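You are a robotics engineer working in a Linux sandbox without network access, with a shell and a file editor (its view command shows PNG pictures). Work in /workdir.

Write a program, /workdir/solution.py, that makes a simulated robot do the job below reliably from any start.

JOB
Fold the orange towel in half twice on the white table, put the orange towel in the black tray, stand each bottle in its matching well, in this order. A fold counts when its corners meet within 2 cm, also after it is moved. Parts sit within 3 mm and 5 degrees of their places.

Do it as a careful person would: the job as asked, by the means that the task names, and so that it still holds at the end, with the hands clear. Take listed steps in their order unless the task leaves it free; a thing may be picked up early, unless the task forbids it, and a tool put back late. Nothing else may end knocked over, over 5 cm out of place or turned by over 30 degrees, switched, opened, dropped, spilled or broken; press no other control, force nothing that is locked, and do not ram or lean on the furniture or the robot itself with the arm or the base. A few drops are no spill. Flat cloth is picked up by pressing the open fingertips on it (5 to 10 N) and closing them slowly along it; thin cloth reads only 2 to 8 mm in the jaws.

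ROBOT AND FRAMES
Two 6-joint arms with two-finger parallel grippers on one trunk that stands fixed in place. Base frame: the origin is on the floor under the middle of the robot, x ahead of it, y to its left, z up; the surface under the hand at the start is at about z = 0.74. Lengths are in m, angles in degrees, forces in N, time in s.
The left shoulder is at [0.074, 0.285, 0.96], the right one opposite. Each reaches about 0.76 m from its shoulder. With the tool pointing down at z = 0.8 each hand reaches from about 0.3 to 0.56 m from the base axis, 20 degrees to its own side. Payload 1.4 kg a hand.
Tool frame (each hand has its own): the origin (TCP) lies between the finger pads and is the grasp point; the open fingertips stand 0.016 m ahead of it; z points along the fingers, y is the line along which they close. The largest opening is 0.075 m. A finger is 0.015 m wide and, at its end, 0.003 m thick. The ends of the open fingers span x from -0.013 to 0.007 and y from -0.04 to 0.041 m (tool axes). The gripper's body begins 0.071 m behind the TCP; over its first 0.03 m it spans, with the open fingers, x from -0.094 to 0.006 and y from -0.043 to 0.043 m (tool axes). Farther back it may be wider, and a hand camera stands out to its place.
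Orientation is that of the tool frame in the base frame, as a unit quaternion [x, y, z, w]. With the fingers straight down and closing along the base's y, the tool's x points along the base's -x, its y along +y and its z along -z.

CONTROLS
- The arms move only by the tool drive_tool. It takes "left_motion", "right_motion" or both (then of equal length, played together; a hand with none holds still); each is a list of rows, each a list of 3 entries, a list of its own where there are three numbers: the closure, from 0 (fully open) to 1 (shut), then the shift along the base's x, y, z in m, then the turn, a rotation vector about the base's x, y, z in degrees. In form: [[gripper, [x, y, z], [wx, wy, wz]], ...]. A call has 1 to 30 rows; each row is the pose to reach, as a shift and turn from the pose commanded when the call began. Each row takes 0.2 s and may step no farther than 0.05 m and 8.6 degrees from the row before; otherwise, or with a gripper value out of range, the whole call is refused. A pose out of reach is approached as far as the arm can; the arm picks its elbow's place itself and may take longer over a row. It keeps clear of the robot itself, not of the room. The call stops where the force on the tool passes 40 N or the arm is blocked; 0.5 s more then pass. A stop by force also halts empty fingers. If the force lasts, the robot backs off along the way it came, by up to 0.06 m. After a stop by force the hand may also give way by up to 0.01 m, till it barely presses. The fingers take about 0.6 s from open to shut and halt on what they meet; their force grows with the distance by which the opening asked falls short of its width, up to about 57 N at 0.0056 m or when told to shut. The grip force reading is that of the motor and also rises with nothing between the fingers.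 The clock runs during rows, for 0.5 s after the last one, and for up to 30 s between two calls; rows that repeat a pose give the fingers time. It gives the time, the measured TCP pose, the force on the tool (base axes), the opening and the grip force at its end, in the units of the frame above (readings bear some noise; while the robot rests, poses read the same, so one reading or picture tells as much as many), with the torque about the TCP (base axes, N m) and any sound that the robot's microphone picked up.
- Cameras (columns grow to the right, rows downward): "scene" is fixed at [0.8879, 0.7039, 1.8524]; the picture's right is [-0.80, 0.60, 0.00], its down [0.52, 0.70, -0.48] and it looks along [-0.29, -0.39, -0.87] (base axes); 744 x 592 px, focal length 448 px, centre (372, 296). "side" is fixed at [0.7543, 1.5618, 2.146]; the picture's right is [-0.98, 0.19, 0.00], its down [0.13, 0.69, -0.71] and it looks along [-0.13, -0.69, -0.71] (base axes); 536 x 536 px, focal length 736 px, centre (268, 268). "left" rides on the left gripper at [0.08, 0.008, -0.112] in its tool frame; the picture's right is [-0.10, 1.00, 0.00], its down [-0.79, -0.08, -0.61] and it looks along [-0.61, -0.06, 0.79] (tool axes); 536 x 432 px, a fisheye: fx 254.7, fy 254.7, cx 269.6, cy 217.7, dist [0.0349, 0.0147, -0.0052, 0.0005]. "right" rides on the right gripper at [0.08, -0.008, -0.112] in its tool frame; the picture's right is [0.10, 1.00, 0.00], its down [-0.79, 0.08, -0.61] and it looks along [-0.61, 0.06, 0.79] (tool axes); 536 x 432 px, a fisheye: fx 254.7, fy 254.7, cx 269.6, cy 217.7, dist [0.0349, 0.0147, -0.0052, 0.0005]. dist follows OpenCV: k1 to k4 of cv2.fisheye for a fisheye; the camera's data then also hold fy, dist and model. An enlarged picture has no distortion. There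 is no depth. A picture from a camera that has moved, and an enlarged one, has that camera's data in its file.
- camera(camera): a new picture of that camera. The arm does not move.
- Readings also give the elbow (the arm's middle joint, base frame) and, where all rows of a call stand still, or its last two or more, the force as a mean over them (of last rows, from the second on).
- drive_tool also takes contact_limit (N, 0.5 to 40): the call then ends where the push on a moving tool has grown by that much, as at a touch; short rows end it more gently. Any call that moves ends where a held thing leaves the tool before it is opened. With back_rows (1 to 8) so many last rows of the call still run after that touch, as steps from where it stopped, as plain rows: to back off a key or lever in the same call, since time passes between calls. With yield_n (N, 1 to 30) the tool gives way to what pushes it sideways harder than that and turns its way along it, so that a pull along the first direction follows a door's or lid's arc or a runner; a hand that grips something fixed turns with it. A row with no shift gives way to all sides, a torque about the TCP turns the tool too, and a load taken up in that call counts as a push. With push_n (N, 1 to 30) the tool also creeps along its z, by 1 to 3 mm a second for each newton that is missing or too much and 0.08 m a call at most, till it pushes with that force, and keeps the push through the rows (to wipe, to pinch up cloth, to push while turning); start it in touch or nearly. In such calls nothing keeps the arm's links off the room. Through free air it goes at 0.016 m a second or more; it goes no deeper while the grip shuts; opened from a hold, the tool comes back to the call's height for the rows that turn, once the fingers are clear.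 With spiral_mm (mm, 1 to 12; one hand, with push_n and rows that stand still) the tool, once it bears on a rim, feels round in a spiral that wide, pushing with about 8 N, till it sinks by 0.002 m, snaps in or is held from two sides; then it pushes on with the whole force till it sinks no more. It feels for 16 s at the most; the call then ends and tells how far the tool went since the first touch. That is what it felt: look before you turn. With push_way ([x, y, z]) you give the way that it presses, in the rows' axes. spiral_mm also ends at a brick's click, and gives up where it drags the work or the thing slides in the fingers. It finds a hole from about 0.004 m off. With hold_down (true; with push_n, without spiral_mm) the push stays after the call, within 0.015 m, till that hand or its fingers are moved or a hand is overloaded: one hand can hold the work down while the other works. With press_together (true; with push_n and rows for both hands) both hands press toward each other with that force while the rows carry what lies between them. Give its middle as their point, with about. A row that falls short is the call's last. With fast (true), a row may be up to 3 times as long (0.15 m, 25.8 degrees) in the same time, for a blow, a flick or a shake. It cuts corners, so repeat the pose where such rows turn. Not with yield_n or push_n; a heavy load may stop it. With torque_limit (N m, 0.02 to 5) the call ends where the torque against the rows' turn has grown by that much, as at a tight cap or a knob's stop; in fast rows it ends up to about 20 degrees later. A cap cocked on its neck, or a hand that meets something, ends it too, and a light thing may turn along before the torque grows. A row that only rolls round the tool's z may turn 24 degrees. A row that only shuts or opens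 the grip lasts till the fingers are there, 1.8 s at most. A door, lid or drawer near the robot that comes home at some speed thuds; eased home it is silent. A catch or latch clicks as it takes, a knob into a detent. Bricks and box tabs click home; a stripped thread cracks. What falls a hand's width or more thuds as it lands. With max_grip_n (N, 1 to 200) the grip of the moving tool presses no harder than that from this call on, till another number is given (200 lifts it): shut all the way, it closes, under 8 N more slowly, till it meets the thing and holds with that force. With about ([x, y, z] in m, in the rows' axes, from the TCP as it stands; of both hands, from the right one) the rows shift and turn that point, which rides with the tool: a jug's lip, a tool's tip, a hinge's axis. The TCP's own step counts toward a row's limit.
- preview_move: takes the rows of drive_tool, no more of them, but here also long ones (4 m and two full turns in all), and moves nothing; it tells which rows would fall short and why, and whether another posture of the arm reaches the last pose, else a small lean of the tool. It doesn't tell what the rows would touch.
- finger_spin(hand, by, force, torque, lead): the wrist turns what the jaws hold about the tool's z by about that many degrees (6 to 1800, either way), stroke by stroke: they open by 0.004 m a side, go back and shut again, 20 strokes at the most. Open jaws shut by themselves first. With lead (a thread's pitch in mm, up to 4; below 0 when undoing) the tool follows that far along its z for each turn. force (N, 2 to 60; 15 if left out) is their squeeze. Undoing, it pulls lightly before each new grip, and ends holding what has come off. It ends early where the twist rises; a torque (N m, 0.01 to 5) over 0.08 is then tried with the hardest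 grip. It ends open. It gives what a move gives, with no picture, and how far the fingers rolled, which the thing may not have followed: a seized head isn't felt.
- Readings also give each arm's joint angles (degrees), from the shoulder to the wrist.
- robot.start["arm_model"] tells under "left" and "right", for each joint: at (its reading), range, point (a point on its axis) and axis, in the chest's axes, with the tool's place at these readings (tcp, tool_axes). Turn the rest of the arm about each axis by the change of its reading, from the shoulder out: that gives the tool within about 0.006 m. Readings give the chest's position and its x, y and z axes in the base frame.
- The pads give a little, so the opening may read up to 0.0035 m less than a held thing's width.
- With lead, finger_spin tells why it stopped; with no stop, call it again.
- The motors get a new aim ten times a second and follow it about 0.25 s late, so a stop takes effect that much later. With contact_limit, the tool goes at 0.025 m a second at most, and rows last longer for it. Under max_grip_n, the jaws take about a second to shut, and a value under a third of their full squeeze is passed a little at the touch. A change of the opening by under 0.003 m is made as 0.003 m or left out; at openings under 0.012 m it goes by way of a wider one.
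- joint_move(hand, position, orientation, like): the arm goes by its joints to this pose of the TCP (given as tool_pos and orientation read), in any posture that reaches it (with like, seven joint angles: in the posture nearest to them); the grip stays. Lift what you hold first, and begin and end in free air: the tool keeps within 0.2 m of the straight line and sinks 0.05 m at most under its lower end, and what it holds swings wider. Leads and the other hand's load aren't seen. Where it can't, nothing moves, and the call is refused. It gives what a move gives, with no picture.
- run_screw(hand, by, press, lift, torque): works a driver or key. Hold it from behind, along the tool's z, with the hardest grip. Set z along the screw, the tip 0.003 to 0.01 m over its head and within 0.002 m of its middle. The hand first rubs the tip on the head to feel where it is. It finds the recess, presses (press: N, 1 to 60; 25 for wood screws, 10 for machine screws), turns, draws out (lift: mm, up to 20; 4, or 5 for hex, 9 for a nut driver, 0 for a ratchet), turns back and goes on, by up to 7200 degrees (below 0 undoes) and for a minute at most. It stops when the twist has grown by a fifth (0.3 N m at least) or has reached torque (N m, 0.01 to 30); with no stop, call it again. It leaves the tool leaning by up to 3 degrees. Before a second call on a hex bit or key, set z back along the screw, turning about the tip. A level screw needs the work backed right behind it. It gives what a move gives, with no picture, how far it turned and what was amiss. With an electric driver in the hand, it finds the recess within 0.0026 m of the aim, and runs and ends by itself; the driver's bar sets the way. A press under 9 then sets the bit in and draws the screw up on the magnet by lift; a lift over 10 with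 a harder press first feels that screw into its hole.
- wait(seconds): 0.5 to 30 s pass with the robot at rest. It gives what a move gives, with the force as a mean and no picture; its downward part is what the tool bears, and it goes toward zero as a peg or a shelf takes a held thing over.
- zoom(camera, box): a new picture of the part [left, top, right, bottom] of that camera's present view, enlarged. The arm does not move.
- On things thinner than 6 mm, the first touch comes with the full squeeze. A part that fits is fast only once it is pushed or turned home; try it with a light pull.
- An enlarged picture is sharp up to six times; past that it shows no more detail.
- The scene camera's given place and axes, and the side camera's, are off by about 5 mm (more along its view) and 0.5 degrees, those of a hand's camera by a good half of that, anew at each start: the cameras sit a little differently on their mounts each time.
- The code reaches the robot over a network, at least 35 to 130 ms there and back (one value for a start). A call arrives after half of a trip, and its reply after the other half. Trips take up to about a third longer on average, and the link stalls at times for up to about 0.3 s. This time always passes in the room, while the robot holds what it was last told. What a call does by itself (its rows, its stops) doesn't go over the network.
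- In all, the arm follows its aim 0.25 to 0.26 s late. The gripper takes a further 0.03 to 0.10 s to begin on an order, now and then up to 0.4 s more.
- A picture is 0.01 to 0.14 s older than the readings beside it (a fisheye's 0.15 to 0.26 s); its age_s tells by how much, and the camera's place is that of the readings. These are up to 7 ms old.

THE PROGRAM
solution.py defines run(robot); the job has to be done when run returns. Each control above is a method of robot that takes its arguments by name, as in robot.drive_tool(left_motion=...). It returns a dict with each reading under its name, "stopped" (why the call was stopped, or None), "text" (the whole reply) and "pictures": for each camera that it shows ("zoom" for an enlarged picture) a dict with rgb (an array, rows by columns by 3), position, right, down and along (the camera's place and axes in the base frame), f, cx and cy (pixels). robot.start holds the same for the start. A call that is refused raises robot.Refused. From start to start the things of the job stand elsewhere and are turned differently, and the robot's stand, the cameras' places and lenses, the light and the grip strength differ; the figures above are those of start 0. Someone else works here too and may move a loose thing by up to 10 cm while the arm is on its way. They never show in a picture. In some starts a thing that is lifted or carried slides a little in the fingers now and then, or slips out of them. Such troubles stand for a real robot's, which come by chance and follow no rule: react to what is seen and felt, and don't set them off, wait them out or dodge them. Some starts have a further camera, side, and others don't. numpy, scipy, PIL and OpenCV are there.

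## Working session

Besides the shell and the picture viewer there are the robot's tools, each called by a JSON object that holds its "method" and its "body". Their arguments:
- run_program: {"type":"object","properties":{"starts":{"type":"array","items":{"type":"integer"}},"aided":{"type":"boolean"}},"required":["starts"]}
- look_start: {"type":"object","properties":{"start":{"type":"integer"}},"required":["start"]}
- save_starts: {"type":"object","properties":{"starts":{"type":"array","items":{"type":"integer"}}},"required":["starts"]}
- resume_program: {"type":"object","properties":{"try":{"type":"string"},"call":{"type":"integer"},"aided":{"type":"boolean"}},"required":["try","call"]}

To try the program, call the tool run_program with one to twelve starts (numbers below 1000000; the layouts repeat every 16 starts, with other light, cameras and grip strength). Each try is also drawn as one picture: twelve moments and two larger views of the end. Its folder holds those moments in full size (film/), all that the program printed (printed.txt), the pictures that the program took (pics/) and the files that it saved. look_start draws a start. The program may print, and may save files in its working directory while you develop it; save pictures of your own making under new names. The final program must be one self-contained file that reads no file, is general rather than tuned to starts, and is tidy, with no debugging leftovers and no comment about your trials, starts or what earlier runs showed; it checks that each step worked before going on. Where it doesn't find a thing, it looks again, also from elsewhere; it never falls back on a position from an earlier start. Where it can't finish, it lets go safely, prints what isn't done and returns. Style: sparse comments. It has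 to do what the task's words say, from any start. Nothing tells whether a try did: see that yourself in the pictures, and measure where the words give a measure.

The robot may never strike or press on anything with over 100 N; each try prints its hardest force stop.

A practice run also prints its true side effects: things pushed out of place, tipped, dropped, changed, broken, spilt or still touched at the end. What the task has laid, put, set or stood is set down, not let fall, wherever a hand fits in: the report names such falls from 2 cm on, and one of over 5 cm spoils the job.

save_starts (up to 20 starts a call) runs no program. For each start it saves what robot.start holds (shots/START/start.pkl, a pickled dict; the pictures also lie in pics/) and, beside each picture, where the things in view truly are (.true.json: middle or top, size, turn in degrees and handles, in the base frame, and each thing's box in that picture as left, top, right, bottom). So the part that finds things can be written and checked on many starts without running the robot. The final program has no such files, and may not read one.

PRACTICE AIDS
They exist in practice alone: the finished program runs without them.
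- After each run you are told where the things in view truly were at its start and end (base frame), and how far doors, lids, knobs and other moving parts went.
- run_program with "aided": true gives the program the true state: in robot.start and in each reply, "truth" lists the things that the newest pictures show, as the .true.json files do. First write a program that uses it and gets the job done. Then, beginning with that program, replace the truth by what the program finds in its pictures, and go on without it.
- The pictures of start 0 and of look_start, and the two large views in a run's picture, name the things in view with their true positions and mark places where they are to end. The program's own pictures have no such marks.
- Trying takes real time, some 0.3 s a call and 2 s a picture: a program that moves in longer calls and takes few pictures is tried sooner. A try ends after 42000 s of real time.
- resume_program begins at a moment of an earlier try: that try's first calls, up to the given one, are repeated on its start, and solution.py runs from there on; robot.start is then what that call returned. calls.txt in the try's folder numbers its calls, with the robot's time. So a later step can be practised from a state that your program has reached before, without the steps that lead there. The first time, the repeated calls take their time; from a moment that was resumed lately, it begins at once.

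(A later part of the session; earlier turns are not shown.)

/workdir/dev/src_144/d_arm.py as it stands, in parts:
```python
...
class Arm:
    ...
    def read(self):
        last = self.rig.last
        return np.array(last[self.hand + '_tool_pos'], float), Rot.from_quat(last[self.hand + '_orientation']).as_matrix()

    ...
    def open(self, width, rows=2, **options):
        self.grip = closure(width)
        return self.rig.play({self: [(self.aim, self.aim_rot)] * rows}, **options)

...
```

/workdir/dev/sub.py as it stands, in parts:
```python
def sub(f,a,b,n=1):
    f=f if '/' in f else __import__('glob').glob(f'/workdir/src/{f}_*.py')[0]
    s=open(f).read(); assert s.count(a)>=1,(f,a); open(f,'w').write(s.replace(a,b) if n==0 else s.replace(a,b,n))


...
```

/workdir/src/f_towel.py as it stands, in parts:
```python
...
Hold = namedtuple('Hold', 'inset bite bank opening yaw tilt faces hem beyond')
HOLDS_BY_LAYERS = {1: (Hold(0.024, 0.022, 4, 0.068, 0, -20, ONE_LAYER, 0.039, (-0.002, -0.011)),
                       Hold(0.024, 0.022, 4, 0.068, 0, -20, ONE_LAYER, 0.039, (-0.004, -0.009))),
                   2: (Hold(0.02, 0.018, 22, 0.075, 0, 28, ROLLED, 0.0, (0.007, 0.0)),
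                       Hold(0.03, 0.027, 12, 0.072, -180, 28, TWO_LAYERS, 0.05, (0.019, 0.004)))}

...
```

```bash
cd /workdir && python3 - <<'E'
exec(open('dev/sub.py').read())
sub('f', "ONE_LAYER, 0.039, (-0.002, -0.011))", "ONE_LAYER, 0.039, (0.0015, -0.011))")
sub('f', "ROLLED, 0.0, (0.007, 0.0))", "ROLLED, 0.0, (0.011, 0.0))")
sub('f', "TWO_LAYERS, 0.05, (0.019, 0.004))", "TWO_LAYERS, 0.05, (0.023, 0.004))")
E
cat dev/mk.sh; cat src/h_run.py; cat dev/dbg2.py; cat dev/s_fb.py; cat dev/f2.py; cat dev/st.sh
```

```text
#!/bin/bash
# mk.sh [stage] : dev build (with dev/s_STAGE.py as entry) ; mk.sh final : the program without logging
cd /workdir
if [ "$1" = final ]; then
  cat src/[a-h]_*.py | grep -v '^ *LOG(' > solution.py
else
  cat src/[a-h]_*.py dev/dbg2.py > solution.py
  [ -n "$1" ] && cat dev/s_$1.py >> solution.py
fi
python3 -m py_compile solution.py && rm -rf __pycache__ && wc -l solution.py
def find_tray(arm, known=None):
    """Looks for the tray where it was last seen, else all over the table."""
    middle = known.middle[:2] if known else np.array([0.4, -0.1])
    for shift in ([0, 0], [0, 0.06], [0.08, 0], [-0.08, 0], [0, -0.1], [0.1, 0.1], [-0.08, 0.1]):
        view = arm.overlook(at(middle + shift + box_rim(TRAY_HALF + (0 if known else 0.03), 3), TABLE + RIM / 2))
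        tray = Tray.find(view, known and known.colours)
        if tray:
            return Tray(at(tray.middle, TABLE + RIM), heading(tray.rot[:, 0]), tray.colours)
    raise Setback('the tray is not to be seen')


def true_arms(rig):
    """Finds the offsets of both arms' joints from several views of the tray, and gives the tray."""
    arms, sights = [rig.right, rig.left], []
    rig.left.park()
    tray = find_tray(rig.right)

    def misfit(x):
        level, rows = turn(UP, x[14]), [x[:12] / 0.03, x[14:]]
        for i, read, middle, rot in sights:
            pos, turned = arms[i].kin.offset_pose(*read, x[6 * i:6 * i + 6])
            rows += [(pos + turned @ middle - at(x[12:14], TABLE + RIM)) / 0.003,
                     cv2.Rodrigues(turned @ rot @ level.T)[0].ravel() / [0.01, 0.01, 0.005]]
        return np.concatenate(rows)

    x = np.concatenate([np.zeros(12), tray.middle[:2], [0.0]])
    for i, arm in enumerate(arms):
        for pose in arm.vantages(at(tray.middle[:2] + box_rim(TRAY_HALF, 3), TABLE + RIM), 5):
            arm.travel(*pose, MAX_OPEN)
            seen = Tray.find(arm.look(), tray.colours)
            LOG('tray', arm.hand, seen and 1000 * seen.middle, seen and Rot.from_matrix(seen.rot).as_rotvec(degrees=True))
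            if seen:
                sights.append((i, arm.read, (seen.middle - arm.pos) @ arm.rot, arm.rot.T @ seen.rot))
                x = least_squares(misfit, x, loss='soft_l1', f_scale=2).x
                arm.correct(x[6 * i:6 * i + 6])
        arm.park()
    rig.right.correct(x[:6])
    tray = Tray(at(x[12:14], TABLE + RIM), x[14], tray.colours)
    LOG('offsets', np.degrees(x[:6]), np.degrees(x[6:12]), 1000 * x[12:14], x[14], np.abs(misfit(x)).mean())
    LOG('keep', rig, tray)
    return tray


def run(robot):
    rig, undone = Rig(robot), ['fold the towel and put it in the tray', 'stand the bottles in their wells']
    try:
        towel = TowelJob(rig, true_arms(rig))
        if towel.work():
            del undone[0]
            LOG('stage', 'bottles')
            undone = [f'stand the {colour} bottle in its well' for colour in BottleJob(rig, towel.tray, towel.table).stand_all()]
    except Setback as setback:
        print('Stopped:', setback)
    for arm in (rig.right, rig.left):
        arm.park()
    print('Not done: ' + '; '.join(undone) if undone else 'Done.')


import os, pickle, traceback
np.set_printoptions(precision=4, suppress=True, linewidth=200)
_log = open('log.txt', 'a', buffering=1)
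_state = {'t': 0, 'calls': 0, 'pic': 0, 'marks': []}


def rig_force(arm):
    return arm.rig.last[arm.hand + '_contact_force']


def stack(C):
    M = (1000 * C).round().astype(int)
    print('   raw', M.tolist(), file=_log)
    if max(dist(p, q) for p in C for q in C) > 0.3 and np.ptp(C[:, 0]) > np.ptp(C[:, 1]):
        M = M[np.argsort(M[:, 0])]
        return [v.tolist() for pair in (M[:2], M[2:]) for pair in [pair[np.argsort(pair[:, 2])]] for v in (pair[0], pair[1] - pair[0])]
    if max(dist(p, q) for p in C for q in C) < 0.1:
        M = M[_state.get('order', np.argsort(M[:, 2]))]
        return ('ALL', round(1000 * max(dist(p[:2], q[:2]) for p in C for q in C)), M[0].tolist(), (M[1:] - M[0]).tolist())
    M = M[np.argsort(M[:, 1])]
    out = []
    for pair in (M[:2], M[2:]):
        pair = pair[np.argsort(pair[:, 2])]
        out += [pair[0].tolist(), (pair[1] - pair[0]).tolist()]
    return out


NAMES = {'green': 'wax', 'yellow': 'compound', 'blue': 'sealant', 'red': 'polish', 'white': 'glaze'}


def true_of(name):
    return next((t for t in _state.get('all', []) if t['name'] == name and 'centre' in t), None)


def _fmt(a):
    if isinstance(a, Bottle):
        t = true_of(NAMES[a.colour] + ' bottle')
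        return f'foot {_fmt(1000 * a.foot)} err {t and _fmt(1000 * (a.point(a.height / 2) - t["centre"]))}'
    if isinstance(a, (float, np.floating)):
        return f'{a:.4f}'
    if isinstance(a, np.ndarray) and a.size and np.abs(a).max() > 1.5:
        return str(a.round(1))
    if isinstance(a, (list, tuple)):
        return '(' + ' '.join(_fmt(b) for b in a) + ')'
    return str(a)


def LOG(tag, *a):
    if tag == 'call':
        arm, astray = a
        known = ('time', 'left_', 'right_', 'chest', 'left joints', 'right joints', 'stops so far')
        ex = ' | '.join(l for l in arm.rig.last['text'].split('\n') if not l.startswith(known))
        if not (ex or astray):
            return
        a = (arm.hand, 'astray' if astray else '', 1000 * (arm.pos - arm.aim), round(angle(arm.rot, arm.aim_rot), 1), ex[:160])
    if tag in ('shape', 'pull'):
        _state['marks'].append((_state['pic'], tag, (a[0].rim, a[0].hidden, [tuple(c) for c in a[0].corners]) if tag == 'shape' else (a[0][1], tuple(a[0][2]), a[0][3])))
        pickle.dump(_state['marks'], open('marks.pkl', 'wb'))
        a = (a[0].area / SIDE ** 2, a[0].hidden.mean(), _state.get('towel')) if tag == 'shape' else (a[0][0], a[0][1], a[0][2].tip, a[0][2].clean, a[0][3])
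    if tag == 'order':
        if _state.get('corners') is not None:
            _state['order'] = np.argsort(_state['corners'][:, 2])
        return
    if tag == 'keep':
        rig, tray = a
        pickle.dump(({x.hand: (x.offsets, x.mount) for x in (rig.left, rig.right)}, vars(tray)), open(f'/workdir/dev/starts/{start_no()}_cal.pkl', 'wb'))
        return
    if tag == 'hang' and not _state.get('hang'):
        return
    if tag in ('snap', 'hang'):
        tag = 'snap'
        if not _state.get('aided'):
            return
        rig, P, half = a
        if 'scene' not in _state:
            _state['scene'] = View(rig.robot.start['pictures']['scene'], 255.0)
        v = _state['scene']
        c, h = v.project(P), half * v.f / ((P - v.pos) @ v.rot[:, 2])
        H, W = v.rgb.shape[:2]
        rig.robot.zoom(camera='scene', box=[int(max(0, c[0] - h * W / H)), int(max(0, c[1] - h)), int(min(W, c[0] + h * W / H)), int(min(H, c[1] + h))])
        C = _state.get('corners')
        a = () if C is None else stack(C)
    if tag == 'stub':
        arm, out = a
        seen = tip_near(arm.look(), arm.tips[:2], out, arm.tips[2] + 0.003, 0.04)
        C = _state['corners']
        a = (arm.hand, None if seen is None else 1000 * (seen - arm.tips[:2]), 1000 * (C[np.linalg.norm(C - arm.tips, axis=1).argmin()] - arm.tips))
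    if tag == 'side':
        if not _state.get('close'):
            return
        a[0].robot.zoom(camera='left', box=[90, 10, 450, 300])
        tag, a = 'snap', stack(_state['corners'])
    if tag == 'landed':
        if not _state.get('close'):
            return
        for arm in (a[0].left, a[0].right)[:3 - len(a)]:
            arm.look([150, 110, 390, 303])
        a = [round(arm.lowest - arm.floor, 4) for arm in (a[0].left, a[0].right)]
    if tag == 'sight':
        b, t = true_of(NAMES[a[-1]] + ' bottle'), true_of('black tray')
        if b and t:
            well = np.array(t['centre']) + turn(UP, t['yaw'] + 90) @ [(a[-2] - 2) * WELL_PITCH, WELL_ROW, 0.015]
            a = (*a[:-2], 'true', 1000 * (well - at(b['centre'], b['foot_top_z'][0])), b['tilt'])
    if tag == 'placed':
        b, t = true_of(NAMES[a[1]] + ' bottle'), true_of('black tray')
        a = (a[1], b and (b['centre'], b['tilt']), t and (t['centre'], t['yaw']))
    if tag == 'truth':
        a = (*a, _state.get('towel'))
    print(f"[{_state['calls']} p{_state['pic']}]", tag, *map(_fmt, a), file=_log)


class Proxy:
    def __init__(self, robot):
        self._r, self.Refused = robot, robot.Refused
        self.start = robot.start
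        _state['aided'] = 'truth' in self.start
        if self.start['time'] > 0.1:
            self.start.update(robot.wait(seconds=0.5))
            _state['aided'] = True
            self.start.update(pickle.load(open(f'/workdir/dev/starts/{start_no()}.pkl', 'rb')))
        else:
            os.makedirs('/workdir/dev/starts', exist_ok=True)
            pickle.dump({k: self.start[k] for k in ('arm_model', 'pictures')}, open(f'/workdir/dev/starts/{start_no()}.pkl', 'wb'))

    def __getattr__(self, name):
        def call(**k):
            r = getattr(self._r, name)(**k)
            _state['calls'] += 1
            _state['t'] = r.get('time', _state['t'])
            if name in ('camera', 'zoom'):
                _state['pic'] += 1
                _state['all'] = r.get('truth', [])
                for t in r.get('truth', []):
                    if t['name'] == 'black tray' and 'centre' in t:
                        if dist(t['centre'], _state.setdefault('tray', t['centre'])) > 0.0015:
                            LOG('traymoved', 1000 * (np.array(t['centre']) - _state['tray']))
                            _state['tray'] = t['centre']
                    if t['name'] == 'orange towel' and 'own_corners' in t:
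                        _state['corners'] = np.array(t['own_corners'])
                        _state['towel'] = (1000 * _state['corners'][:, :2]).round().astype(int).tolist(), t['lies_open']
            return r
        return call


def start_no():
    return int(os.getcwd().split('start')[-1].split('_')[0])


def resumed(robot):
    rig = Rig(robot)
    arms, tray = pickle.load(open(f'/workdir/dev/starts/{start_no()}_cal.pkl', 'rb'))
    for arm in (rig.left, rig.right):
        arm.offsets, arm.mount = arms[arm.hand]
        arm.aim, arm.aim_rot = arm.pos, arm.rot
    t = Tray(tray['middle'], 0)
    vars(t).update(tray)
    return rig, t


_run = run


def run(robot):
    try:
        globals().get('stage', _run)(Proxy(robot))
        LOG('end', _state['t'])
    except Exception:
        LOG('crash', traceback.format_exc())


def cached(robot):
    if robot.start['time'] < 0.1 and not os.path.exists(f'/workdir/dev/starts/{start_no()}_cal.pkl'):
        rig = Rig(robot)
        return rig, true_arms(rig)
    rig, tray = resumed(robot)
    if robot.start['time'] < 0.1:
        rig.left.park()
        rig.right.park()
    return rig, tray


def keep_view(name, views, **more):
    pickle.dump(dict(views=[(v.pos, v.rot, v.f, v.c, v.k, v.rgb.astype(np.float16), v.clear) for v in views], corners=_state.get('corners'), **more), open(f'{name}_{_state["pic"]}.pkl', 'wb'))


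def stage(robot):
    rig, tray = resumed(robot)
    job = TowelJob(rig, tray)
    job.middle = np.array([max(job.brink + 0.15, 0.41) - SIDE / 4, job.low[1] + 0.08])
    job.folds = 2
    LOG('stage', 'stow')
    job.stow()
    job.settle()
# f2.py RUNS: layer offsets (along, across the second fold; outward positive) after fold 1, fold 2 and in the tray
import sys,glob,re,ast,numpy as np
T=[]
for r in sys.argv[1:]:
  for d in sorted(glob.glob(f'/workdir/runs/{r}_start*'),key=lambda d:int(d.split('start')[-1])):
    L=open(d+'/log.txt').read()
    if 'stage stow' not in L: print(d[14:],'no stow',re.findall(r'setback (.*)',L)[-3:]); continue
    S=L.split('stage stow')[-1].split('stage bottles')[0]
    raws=lambda s:[np.array(ast.literal_eval(x),float) for x in re.findall(r'raw (.*)',s)]
    R=raws(S)
    if not R: continue
    o=np.argsort(R[0][:,2]); h=re.search(r'oblong \(.*\) \S+ (\S+)',S)
    def f(M,ang):
        a=np.radians(ang); u=np.array([[np.cos(a),np.sin(a)],[-np.sin(a),np.cos(a)]])
        return (M[o][1:,:2]-M[o][0,:2])@u.T
    sp=lambda M:max(np.linalg.norm(p[:2]-q[:2]) for p in M for q in M)
    A=f(R[0],float(h.group(1))-90); B=f(R[-1],90)
    g=lambda A:' '.join(f'{x:3.0f},{y:3.0f}' for x,y in A)
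    w=re.findall(r'held right (\S+)',S)
    print(d[14:].replace('_start',':').ljust(8),f'{sp(R[0]):2.0f} |',g(A),f'|| {sp(R[-1]):2.0f} |',g(B),'|',w and w[-1][3:],' '.join(re.findall(r'bank (.*)',S)),'setbacks',L.split('stage bottles')[0].count('setback'),re.findall(r'stowed .* (\S+)$',S,re.M)[-1:])
    T.append((sp(R[0]),sp(R[-1]),A,B))
T=[t for t in T if t[0]<32]
for k,n in ((2,'table'),(3,'tray')):
    X=np.array([t[k] for t in T if t[k-2]<32]); print(n,'mean',X.mean(0).round().ravel(),'sd',X.std(0).round().ravel())
#!/bin/bash
# st.sh RUNS: the stow's log
for r in "$@"; do for d in /workdir/runs/${r}_start*; do echo "== $(basename $d)"; awk '/stage stow/,/stage bottles/' $d/log.txt | grep -v "shape\|hover\|raw\|oblong\|press\|stage\|mount" | sed -E 's/^\[[0-9]+ (p[0-9]+)\]/\1/; s/\.[0-9]{4}( |\)|$)/\1/g; s/ +/ /g' | cut -c1-110 | paste -sd'|' ; done; done
```

```bash
cd /workdir && cat src/a_geometry.py src/b_view.py src/c_things.py
```

```text
"""Folds a towel twice, lays it in the tray and stands the bottles in their wells."""
import contextlib
import copy
import functools
import itertools
import math
from collections import namedtuple

import cv2
import numpy as np
from scipy.optimize import least_squares
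from scipy.spatial.transform import Rotation as Rot

TABLE = 0.74
MAX_OPEN = 0.075
UP = np.array([0.0, 0.0, 1.0])
DOWN_POSE = np.diag([-1.0, 1.0, -1.0])
TIPS = np.array([0.0, 0.0, 0.016])
TIP_HALF = 0.0035
PLATE = np.array([0.163, 0.44, 0.885])
CAMERA = np.array([0.08, 0.0, -0.112])
FINGER = np.array([[0.004, 0, 0.016], [0.004, 0.003, 0.016], [-0.003, 0, 0.016], [0.006, 0.025, -0.05],
                   [0.006, 0.025, -0.065], [0.006, 0, -0.065], [-0.07, 0, -0.065]])


class Setback(Exception):
    """A step did not work out and has to be begun anew."""


def unit(v):
    v = np.asarray(v, float)
    return v / (np.linalg.norm(v, axis=-1, keepdims=True) + 1e-12)


def dist(a, b):
    return float(np.linalg.norm(np.asarray(a, float) - np.asarray(b, float)))


def at(xy, z):
    xy = np.asarray(xy, float)[..., :2]
    return np.concatenate([xy, np.broadcast_to(z, xy.shape[:-1])[..., None]], -1)


def heading(v):
    return math.degrees(math.atan2(v[1], v[0]))


def way(deg):
    return np.stack([np.cos(np.radians(deg)), np.sin(np.radians(deg))], -1)


def wrap(deg, period=360.0):
    return (deg + period / 2) % period - period / 2


def turn(axis, deg):
    return cv2.Rodrigues(unit(axis) * math.radians(deg))[0]


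def swing(a, b):
    """The least turn that takes one direction into another."""
    return turn(np.cross(a, b), math.degrees(math.atan2(np.linalg.norm(np.cross(a, b)), np.dot(a, b))))


def angle(r0, r1):
    return math.degrees(math.acos(np.clip((np.trace(r0.T @ r1) - 1) / 2, -1, 1)))


def lattice(low, high, cell):
    return np.stack(np.meshgrid(*(np.arange(a, b, cell) for a, b in zip(low, high))), -1)


def ramp(x, zero, one):
    return np.clip((x - zero) / (one - zero), 0, 1)


def tool_rot(yaw, tilt=0.0):
    """Fingers down, leaning by tilt towards yaw, closing level and across yaw."""
    return turn(UP, yaw) @ turn([0, 1, 0], -tilt) @ DOWN_POSE


def leaning(toward, deg):
    """Swings fingers that point down by deg towards a heading."""
    return turn(at(way(toward - 90), 0), deg)


def plate_gap(points):
    """Distance of points from the plate that carries the arms."""
    return np.max([points[..., 0] - PLATE[0], np.abs(points[..., 1]) - PLATE[1], points[..., 2] - PLATE[2], 0.83 - points[..., 2]], 0)


def closure(width):
    return float(np.clip(1 - width / MAX_OPEN, 0, 1))


HUES = {'orange': (19, 11, 0.42), 'red': (358, 12, 0.38), 'yellow': (44, 13, 0.4), 'green': (125, 45, 0.26), 'blue': (220, 30, 0.3)}


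def balance(rgb):
    """Colour of white in a picture, from its brighter, pale pixels."""
    p = rgb.reshape(-1, 3)[::5].astype(float)
    top = p.max(1)
    p = p[(p.min(1) > 0.55 * top) & (top < 250)]
    level = p.mean(1)
    return np.median(p[level >= np.percentile(level, 60)], 0)


class View:
    """A picture with its camera."""

    def __init__(self, pic, white):
        self.pos = np.array(pic['position'], float)
        self.rot = Rot.from_matrix(np.array([pic['right'], pic['down'], pic['along']], float).T).as_matrix()
        self.f, self.c = float(pic['f']), np.array([pic['cx'], pic['cy']], float) - 0.5
        self.k = np.array(pic['dist'], float) if pic.get('model') == 'fisheye' else None
        self.rgb = cv2.GaussianBlur((pic['rgb'] / white).astype(np.float32), (0, 0), 0.7 if self.k is not None else 1.2)
        self.hsv = cv2.cvtColor(self.rgb, cv2.COLOR_RGB2HSV)
        rows, cols = self.rgb.shape[:2]
        self.clear = np.zeros((rows, cols), np.uint8)
        self.clear[2:-2, 2:-2] = 1
        if self.k is not None:
            self.clear[np.linalg.norm(lattice((0, 0), (cols, rows), 1) - self.c, axis=-1) > 1.08 * self.f] = 0
        self.field = self.clear.copy()

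    def _bent(self, t):
        k = self.k
        return t * (1 + t * t * (k[0] + t * t * (k[1] + t * t * (k[2] + t * t * k[3]))))

    def project(self, points):
        p = (np.asarray(points, float) - self.pos) @ self.rot
        if self.k is None:
            return self.c + self.f * p[..., :2] / np.maximum(p[..., 2:], 1e-2)
        r = np.hypot(p[..., :1], p[..., 1:2]) + 1e-12
        return self.c + self.f * p[..., :2] / r * self._bent(np.minimum(np.arctan2(r, p[..., 2:]), 1.7))

    def hide(self, points, rim=0.02):
        """Marks the hull of these points as covered."""
        hull = cv2.convexHull(self.project(points).round().astype(np.int32))
        cv2.fillConvexPoly(self.clear, hull, 0)
        cv2.polylines(self.clear, [hull], True, 0, max(1, int(2 * rim * self.f)))

    def anew(self, bare=False):
        """The same picture with a mask of its own; a bare one has nothing marked as covered."""
        view = copy.copy(self)
        view.clear = (self.field if bare else self.clear).copy()
        return view

    def uncovered(self, lines):
        """The stretches of these lines that are not marked as covered."""
        return [(run[1:], sign) for points, sign in lines
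                for run in np.split(points, np.flatnonzero(self.sample(self.clear, points) < 0.99)) if len(run) > 2]

    def pick(self, image, pixels):
        u = np.asarray(pixels, np.float32)
        flat = u.reshape(-1, u.shape[-2], 2)
        out = cv2.remap(image.astype(np.float32), flat[..., 0], flat[..., 1], cv2.INTER_LINEAR)
        return out.reshape(u.shape[:-1] + image.shape[2:])

    def sample(self, image, points):
        return self.pick(image, self.project(points))

    def tint(self, name):
        """How well each pixel matches a colour, from 0 to 1."""
        hue, colour, light = np.moveaxis(self.hsv, -1, 0)
        if name == 'black':
            return ramp(light, 0.42, 0.28) * ramp(colour * light, 0.16, 0.1)
        if name == 'white':
            return ramp(light, 0.3, 0.45) * ramp(colour, 0.36, 0.24)
        middle, span, vivid = HUES[name]
        if name == 'orange':
            vivid = vivid - 0.12 * ramp(light, 0.8, 1.05)
        return ramp(np.abs(wrap(hue - middle)), span + 2, span - 2) * ramp(colour, vivid - 0.08, vivid + 0.08) * ramp(light, 0.08, 0.16)

    def match(self, parts, places, least=0.7):
        """Score of a pattern at each place; a part is (weight, image, points as seen from the place)."""
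        score = 0.0
        for weight, image, points in parts:
            u = self.project(places[..., None, :] + points)
            seen = self.pick(self.clear, u)
            score = score + weight * (self.pick(image, u) * seen).sum(-1) / np.maximum(seen.sum(-1), least * seen.shape[-1])
        return score

    def fit(self, outline, spread):
        """Parameters that lay a model's lines on the picture's edges, and the share that found an edge.

        outline(parameters) lists (points, sign): the left of the line is brighter (1), darker (-1) or just other (0).
        """
        spread = np.asarray(spread, float)
        logs = np.log(self.rgb + 0.08)
        draws = np.random.default_rng(0).standard_normal((900, len(spread)))

        def trace(z):
            lines = [(self.project(points), sign) for points, sign in outline(z * spread)]
            return (np.concatenate([(u[1:] + u[:-1]) / 2 for u, _ in lines]),
                    np.concatenate([unit(np.diff(u, axis=0)) @ [[0, -1], [1, 0]] for u, _ in lines]),
                    np.concatenate([[sign] * (len(u) - 1) for u, sign in lines]))

        z, width = np.zeros(len(spread)), 1.2
        pixel = max(1.0, self.f / 450)
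        for _ in range(2):
            u, normal, sign = trace(z)
            slope = np.stack([((trace(z + 0.05 * e)[0] - u) * normal).sum(1) / 0.05 for e in np.eye(len(z))]) / pixel
            seen = self.pick(self.clear, u) > 0.99
            if seen.sum() < 10:
                return z * spread, 0.0
            u, normal, sign, slope = u[seen], normal[seen], sign[seen], slope[:, seen]
            reach = int(np.clip(2.5 * width * np.linalg.norm(slope, axis=0).max(), 6, 45))
            ticks = np.arange(-reach, reach + 0.1, 0.5)
            line = u[:, None] + pixel * ticks[:, None] * normal[:, None]
            step = pixel * normal[:, None]
            ahead, behind = self.pick(logs, line + step), self.pick(logs, line - step)
            change = np.where(sign[:, None] == 0, np.linalg.norm(ahead - behind, axis=-1),
                              sign[:, None] * (ahead.max(-1) - behind.max(-1)))
            edges = np.maximum(change, 0) / (np.abs(change) + 0.2) * self.pick(self.clear, line)
            mean, scatter = z.copy(), np.eye(len(z)) * width
            for _ in range(7):
                tries = mean + draws @ scatter
                shifts = (tries - z) @ slope
                blur = max(0.4, 0.3 * shifts.std(0).mean())
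                soft = (edges[:, None] * np.exp(-0.5 * ((ticks[:, None] - ticks) / blur) ** 2)).max(-1)
                found = soft[np.arange(len(u)), np.clip(np.round(2 * (shifts + reach)).astype(int), 0, len(ticks) - 1)]
                best = np.argsort(0.5 * (tries ** 2).sum(1) - 100 * found.mean(1))[:40]
                mean = tries[best].mean(0)
                scatter = 1.3 * np.linalg.cholesky(np.cov(tries[best].T).reshape(len(z), -1) + 1e-6 * np.eye(len(z))).T
            z, width = mean, 0.5
        return z * spread, float((found[best[0]] > 0.25).mean())


SIZES = {'green': (0.021, 0.09), 'yellow': (0.020, 0.10), 'blue': (0.018, 0.10), 'red': (0.020, 0.11), 'white': (0.021, 0.11)}
CAP_RADIUS, CAP_HEIGHT, NECK = 0.0127, 0.022, 0.034
TRAY_HALF, RIM, WELL_DEPTH = np.array([0.14, 0.155]), 0.03, 0.026
WELL_PITCH, WELL_ROW, BAY, BAY_HALF = 0.0536, 0.119, -0.033, np.array([0.134, 0.116])
SIDE = 0.357


def hide_hand(view, pos, rot, width):
    for side in (1, -1):
        view.hide(pos + ((FINGER + [0, width / 2, 0]) * [1, side, 1]) @ rot.T, 0.03)
    view.hide(pos + np.array([[0.006, y, z] for y in (-0.055, 0.055) for z in (-0.058, -0.08, -0.11, -0.14)]) @ rot.T)


def hide_plate(view):
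    for y in np.arange(-PLATE[1], PLATE[1], 0.04):
        strip = np.array([[x, y + dy, PLATE[2]] for x in np.linspace(0, PLATE[0], 9) for dy in (0, 0.04)])
        strip = strip[unit(strip - view.pos) @ view.rot[:, 2] > 0.2]
        if len(strip) > 2:
            view.hide(strip, 0.005)


def box_rim(half, count=6):
    ends = half * np.array([[1, 1], [-1, 1], [-1, -1], [1, -1], [1, 1]])
    return np.concatenate([np.linspace(a, b, count, endpoint=False) for a, b in zip(ends, ends[1:])])


class Table:
    """The table's top, as it extends round the place where the tray was first seen."""

    def __init__(self, tray):
        self.low, self.high = tray.middle[:2] - [0.175, 0.405], tray.middle[:2] + [0.535, 0.785]

    def holds(self, points, border=0.0):
        return ((points[..., :2] > self.low + border) & (points[..., :2] < self.high - border)).all(-1)


class Tray:
    """The tray: its middle at the height of the rim, its turn and the colours of its wells."""

    def __init__(self, middle, yaw, colours=None):
        self.middle, self.rot, self.colours = middle, turn(UP, yaw), colours

    @classmethod
    def find(cls, view, colours=None):
        """Finds the whole tray in a picture, leaning by as much as the camera is out of true."""
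        black = view.tint('black')
        vivid = np.max([view.tint(name) for name in SIZES if name != 'white'], 0)
        rings = cv2.GaussianBlur(0.5 * (1 - black) + 1.5 * cv2.dilate(vivid, np.ones((5, 5))), (0, 0), 2)
        wells = np.array([[(i - 2) * WELL_PITCH + x, WELL_ROW + y, 0] for i in range(5) for x, y in 0.022 * way(np.arange(0, 360, 90))])
        best = (0.0, None, None)
        for yaw, rise in itertools.product(range(-15, 16, 5), (-0.03, 0, 0.03)):
            rot, places = turn(UP, yaw), at(lattice((0.18, -0.36), (0.64, 0.16), 0.009), TABLE + RIM + rise)
            score = view.match([(1, black, at(box_rim(TRAY_HALF - 0.008), 0) @ rot.T), (1, rings, wells @ rot.T),
                                (-1, black, at(box_rim(TRAY_HALF + 0.016), -RIM / 2) @ rot.T)], places)
            best = max(best, (score.max(), places.reshape(-1, 3)[score.argmax()], yaw), key=lambda b: b[0])
        if best[0] < 0.6:
            return None
        tray = cls(best[1], best[2], colours)
        for spread in (0.02, 0.015, 0.008):
            tray.refine(view, tray.sides(view), spread, 0.04)
        if colours is None:
            circles = [tray.circle(i, 0.023, 0, np.arange(0, 360, 15)) for i in range(5)]
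            tints = {name: view.sample(view.tint(name), circles).mean(1) for name in SIZES}
            tray.colours = max(itertools.permutations(SIZES), key=lambda order: sum(tints[n][i] for i, n in enumerate(order)))
            if min(tints[n][i] for i, n in enumerate(tray.colours)) < 0.2:
                return None
        whole = tray.refine(view, tray.sides(view) + tray.rings(), 0.004, 0.02) > 0.7
        return tray if whole or colours and tray.refine(view, tray.sides(view), 0.002, 0.01) > 0.75 else None

    def place(self, x, y, z=0.0):
        return self.middle + self.rot @ [x, y, z]

    def well(self, colour):
        return self.place((self.colours.index(colour) - 2) * WELL_PITCH, WELL_ROW)

    def circle(self, i, radius, z, angles):
        return self.place((i - 2) * WELL_PITCH, WELL_ROW) + at(radius * way(angles), z) @ self.rot.T

    def rings(self):
        angles, lines = np.linspace(0, 360, 25), []
        for name in SIZES:
            i, radius = self.colours.index(name), SIZES[name][0]
            lines += [(self.circle(i, radius + 0.0053, 0, angles), 1), (self.circle(i, radius + 0.001, -0.002, -angles), 1)]
        return lines

    def sides(self, view):
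        ends = box_rim(TRAY_HALF, 1)
        eye = (view.pos - self.middle) @ self.rot[:, :2]
        return [(self.middle + at(np.linspace(a, b, 25)[1:-1], -RIM * ((eye - a) @ (a + b) > 0)) @ self.rot.T, -1)
                for a, b in zip(ends, np.roll(ends, -1, 0))]

    def shift_to(self, view, reach, seated):
        """Moves the tray to where the picture best shows the colours of its wells, or the bottles that stand in them."""
        shifts, angles = at(lattice((-reach, -reach), (reach, reach), 0.002), 0).reshape(-1, 3), np.arange(0, 360, 30)
        parts = [(weight, image, bottle.foot + points[0]) for bottle in seated
                 for weight, image, points in bottle.pattern(view, bottle.foot[None], UP, WELL_DEPTH)]
        for name in set(SIZES) - {bottle.colour for bottle in seated}:
            i, tint, radius = self.colours.index(name), view.tint(name), SIZES[name][0]
            parts += [(1, tint, self.circle(i, radius + 0.003, 0, angles)), (-0.5, tint, self.circle(i, radius + 0.012, 0.01, angles))]
        self.middle = self.middle + shifts[(view.match(parts, shifts) - 2 * np.linalg.norm(shifts, axis=1)).argmax()]

    def refine(self, view, lines, spread, lean):
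        """Fits some of the tray's lines to the picture and gives the share of them that was found."""
        if not lines:
            return 0.0
        pivot = np.concatenate([points for points, _ in lines]).mean(0)
        moved = lambda p, x: (p - pivot) @ cv2.Rodrigues(x[3:])[0].T + pivot + x[:3]
        x, found = view.fit(lambda x: [(moved(p, x), sign) for p, sign in lines], [spread] * 3 + [lean, lean, max(lean, 0.02)])
        if found > 0.5:
            self.middle, self.rot = moved(self.middle, x), cv2.Rodrigues(x[3:])[0] @ self.rot
        return found

    def hide_wells(self, view):
        """Marks what the side with the wells may cover."""
        for x in np.arange(-TRAY_HALF[0], TRAY_HALF[0] - 0.01, 0.02):
            view.hide(np.array([self.place(x + dx, y) for dx in (0, 0.02) for y in (WELL_ROW, TRAY_HALF[1])]), 0.01)
        return view

    def gap(self, points):
        """Level distance of points from the tray, below zero within it."""
        return (np.abs((at(points, 0) - self.middle) @ self.rot[:, :2]) - TRAY_HALF).max(-1)


class Bottle:
    """A bottle: the middle of its foot and the way from there to its cap."""

    def __init__(self, colour, foot=None, axis=UP):
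        self.colour, self.foot, self.axis = colour, foot, axis
        self.radius, self.height = SIZES[colour]

    @property
    def upright(self):
        return self.axis[2] > 0.9

    @property
    def frame(self):
        return swing(UP, self.axis) if self.upright else turn(UP, heading(self.axis)) @ turn([0, 1, 0], math.degrees(math.acos(self.axis[2])))

    def point(self, height):
        return self.foot + self.axis * height

    def grip(self, height):
        return self.point(height) + UP * 0.003 * (not self.upright)

    def settled(self, propped):
        """The same bottle squared to the table, unless something may prop it up."""
        if self.axis[2] > (0.998 if propped else 0.9):
            return Bottle(self.colour, self.foot if propped else at(self.foot, TABLE))
        return self if propped else Bottle(self.colour, at(self.foot, TABLE + self.radius), unit(at(self.axis, 0)))

    @staticmethod
    def around(view, foot, axis, radius, heights, angles):
        """Points round the axis, angles counting from the side that faces the camera."""
        rel = view.pos - foot
        front = unit(rel - (rel @ axis)[..., None] * axis)[..., None, :]
        heights, angles = (a.reshape(-1, 1) for a in np.broadcast_arrays(np.array(heights), np.radians(angles)))
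        return heights * axis + radius * (np.cos(angles) * front + np.sin(angles) * np.cross(axis, front))

    def hull(self, view):
        angles = np.arange(0, 360, 30)
        return self.foot + np.concatenate([self.around(view, self.foot, self.axis, r, z, angles) for r, z in
                                           ((self.radius, 0), (self.radius, self.height - NECK), (CAP_RADIUS, self.height))])

    def outline(self, view, foot, axis, sunk=0.0):
        rel = view.pos - foot
        away = np.linalg.norm(np.cross(rel, axis))
        body, cap = (math.degrees(math.acos(min(0.9, r / away))) for r in (self.radius, CAP_RADIUS))
        r, top, neck, span = self.radius, self.height, self.height - CAP_HEIGHT, np.linspace
        shaft = span(sunk + 0.003, top - NECK - 0.002, 9)
        lines = [(r, shaft, body, 0), (r, shaft, -body, 0), (r, top - NECK, span(-body, body, 7), 0),
                 (CAP_RADIUS, span(neck, top, 6), cap, -1), (CAP_RADIUS, span(top, neck, 6), -cap, -1),
                 (CAP_RADIUS, top, span(cap, 360 - cap if rel @ axis > top else -cap, 11), -1),
                 (CAP_RADIUS, neck, span(-cap, cap, 9), -1)]
        if not sunk:
            lines.append((r, 0, span(-body, body if rel @ axis > 0 else body - 360, 13), 0))
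        return [(foot + self.around(view, foot, axis, *line[:3]), line[3]) for line in lines]

    def pattern(self, view, feet, axis, sunk=0.0):
        """The coloured shaft, the black cap and what sets them off, for the bottle with its foot at each of these places."""
        black, tint = view.tint('black'), cv2.morphologyEx(view.tint(self.colour), cv2.MORPH_CLOSE, np.ones((7, 7)))
        ring = lambda *args: self.around(view, feet, axis, *args)
        shaft, top = np.linspace(sunk + 0.012, self.height - NECK + 0.003, 4)[:, None], self.height
        return [(1, tint, ring(self.radius * 0.85, shaft, [-45, 0, 45])),
                (1, black, ring(CAP_RADIUS * 0.7, [[top - 0.014], [top - 0.003]], [-80, 0, 80])),
                (-0.8, black, ring(CAP_RADIUS * 1.6, [top - 0.012, top - 0.012, top + 0.008, top + 0.008], [90, -90, 150, -150])),
                (-0.1 if self.colour == 'white' else -0.5, tint, ring(self.radius * 1.4, shaft, [-90, 90]))]

    def shows(self, view, sunk=0.0):
        """How fully both shaft and cap are seen in their colours."""
        feet = self.foot[None]
        return min(view.match([part], feet, 0.35)[0] for part in self.pattern(view, feet, self.axis, sunk)[:2])

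    def search(self, view, places, axes=(UP,)):
        """Yields the matches among these places with their scores, the best first."""
        places = places.reshape(-1, 3)
        feet = [places + UP * self.radius * (1 - axis[2]) - at(axis, 0) * self.height / 2 for axis in axes]
        scores = np.array([view.match(self.pattern(view, foot, axis), foot) for foot, axis in zip(feet, axes)])
        while scores.max() > 0:
            i, j = np.unravel_index(scores.argmax(), scores.shape)
            yield scores[i, j], Bottle(self.colour, feet[i][j], axes[i])
            scores[:, np.linalg.norm(places - places[j], axis=1) < 0.03] = 0

    def refine(self, view, spread=0.005, lean=0.02, sunk=0.0):
        """Fits the outline to the picture and gives the share of it that was found."""
        across = unit(np.cross(self.axis, view.pos - self.foot))
        middle = self.point(self.height / 2)

        def pose(x):
            axis = unit(self.axis + x[3] * across + x[4] * np.cross(self.axis, across))
            return middle + x[:3] - axis * self.height / 2, axis

        return self._fit(view, pose, [spread, spread, min(spread, 0.005 + lean / 30), lean, lean], sunk)

    def refine_held(self, view, pos, rot, slack):
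        """As refine, for a bottle that can only slide between the pads and swivel on them."""
        def pose(x):
            swivel = cv2.Rodrigues(rot @ [x[3], x[4], 0])[0]
            return pos + swivel @ (self.point(x[2]) - pos) + rot @ [x[0], x[1], 0], swivel @ self.axis

        return self._fit(view, pose, [0.001 + 0.0003 * slack, 0.002, 0.0015 * slack, 0.004, 0.007 * slack ** 1.6])

    def _fit(self, view, pose, spreads, sunk=0.0):
        x, found = view.fit(lambda x: self.outline(view, *pose(x), sunk), spreads)
        if found > 0.5:
            self.foot, self.axis = pose(x)
        return found

    def gap(self, points):
        """Distance of points from the bottle's surface."""
        rel = points - self.foot
        along = rel @ self.axis
        out = np.linalg.norm(rel - along[..., None] * self.axis, axis=-1)
        gaps = [np.hypot(np.maximum(out - r, 0), np.maximum(np.maximum(along - top, -along), 0)) + np.minimum(np.maximum(out - r, along - top), 0)
                for r, top in ((self.radius, self.height - NECK + 0.004), (CAP_RADIUS, self.height))]
        return np.minimum(*gaps)
```

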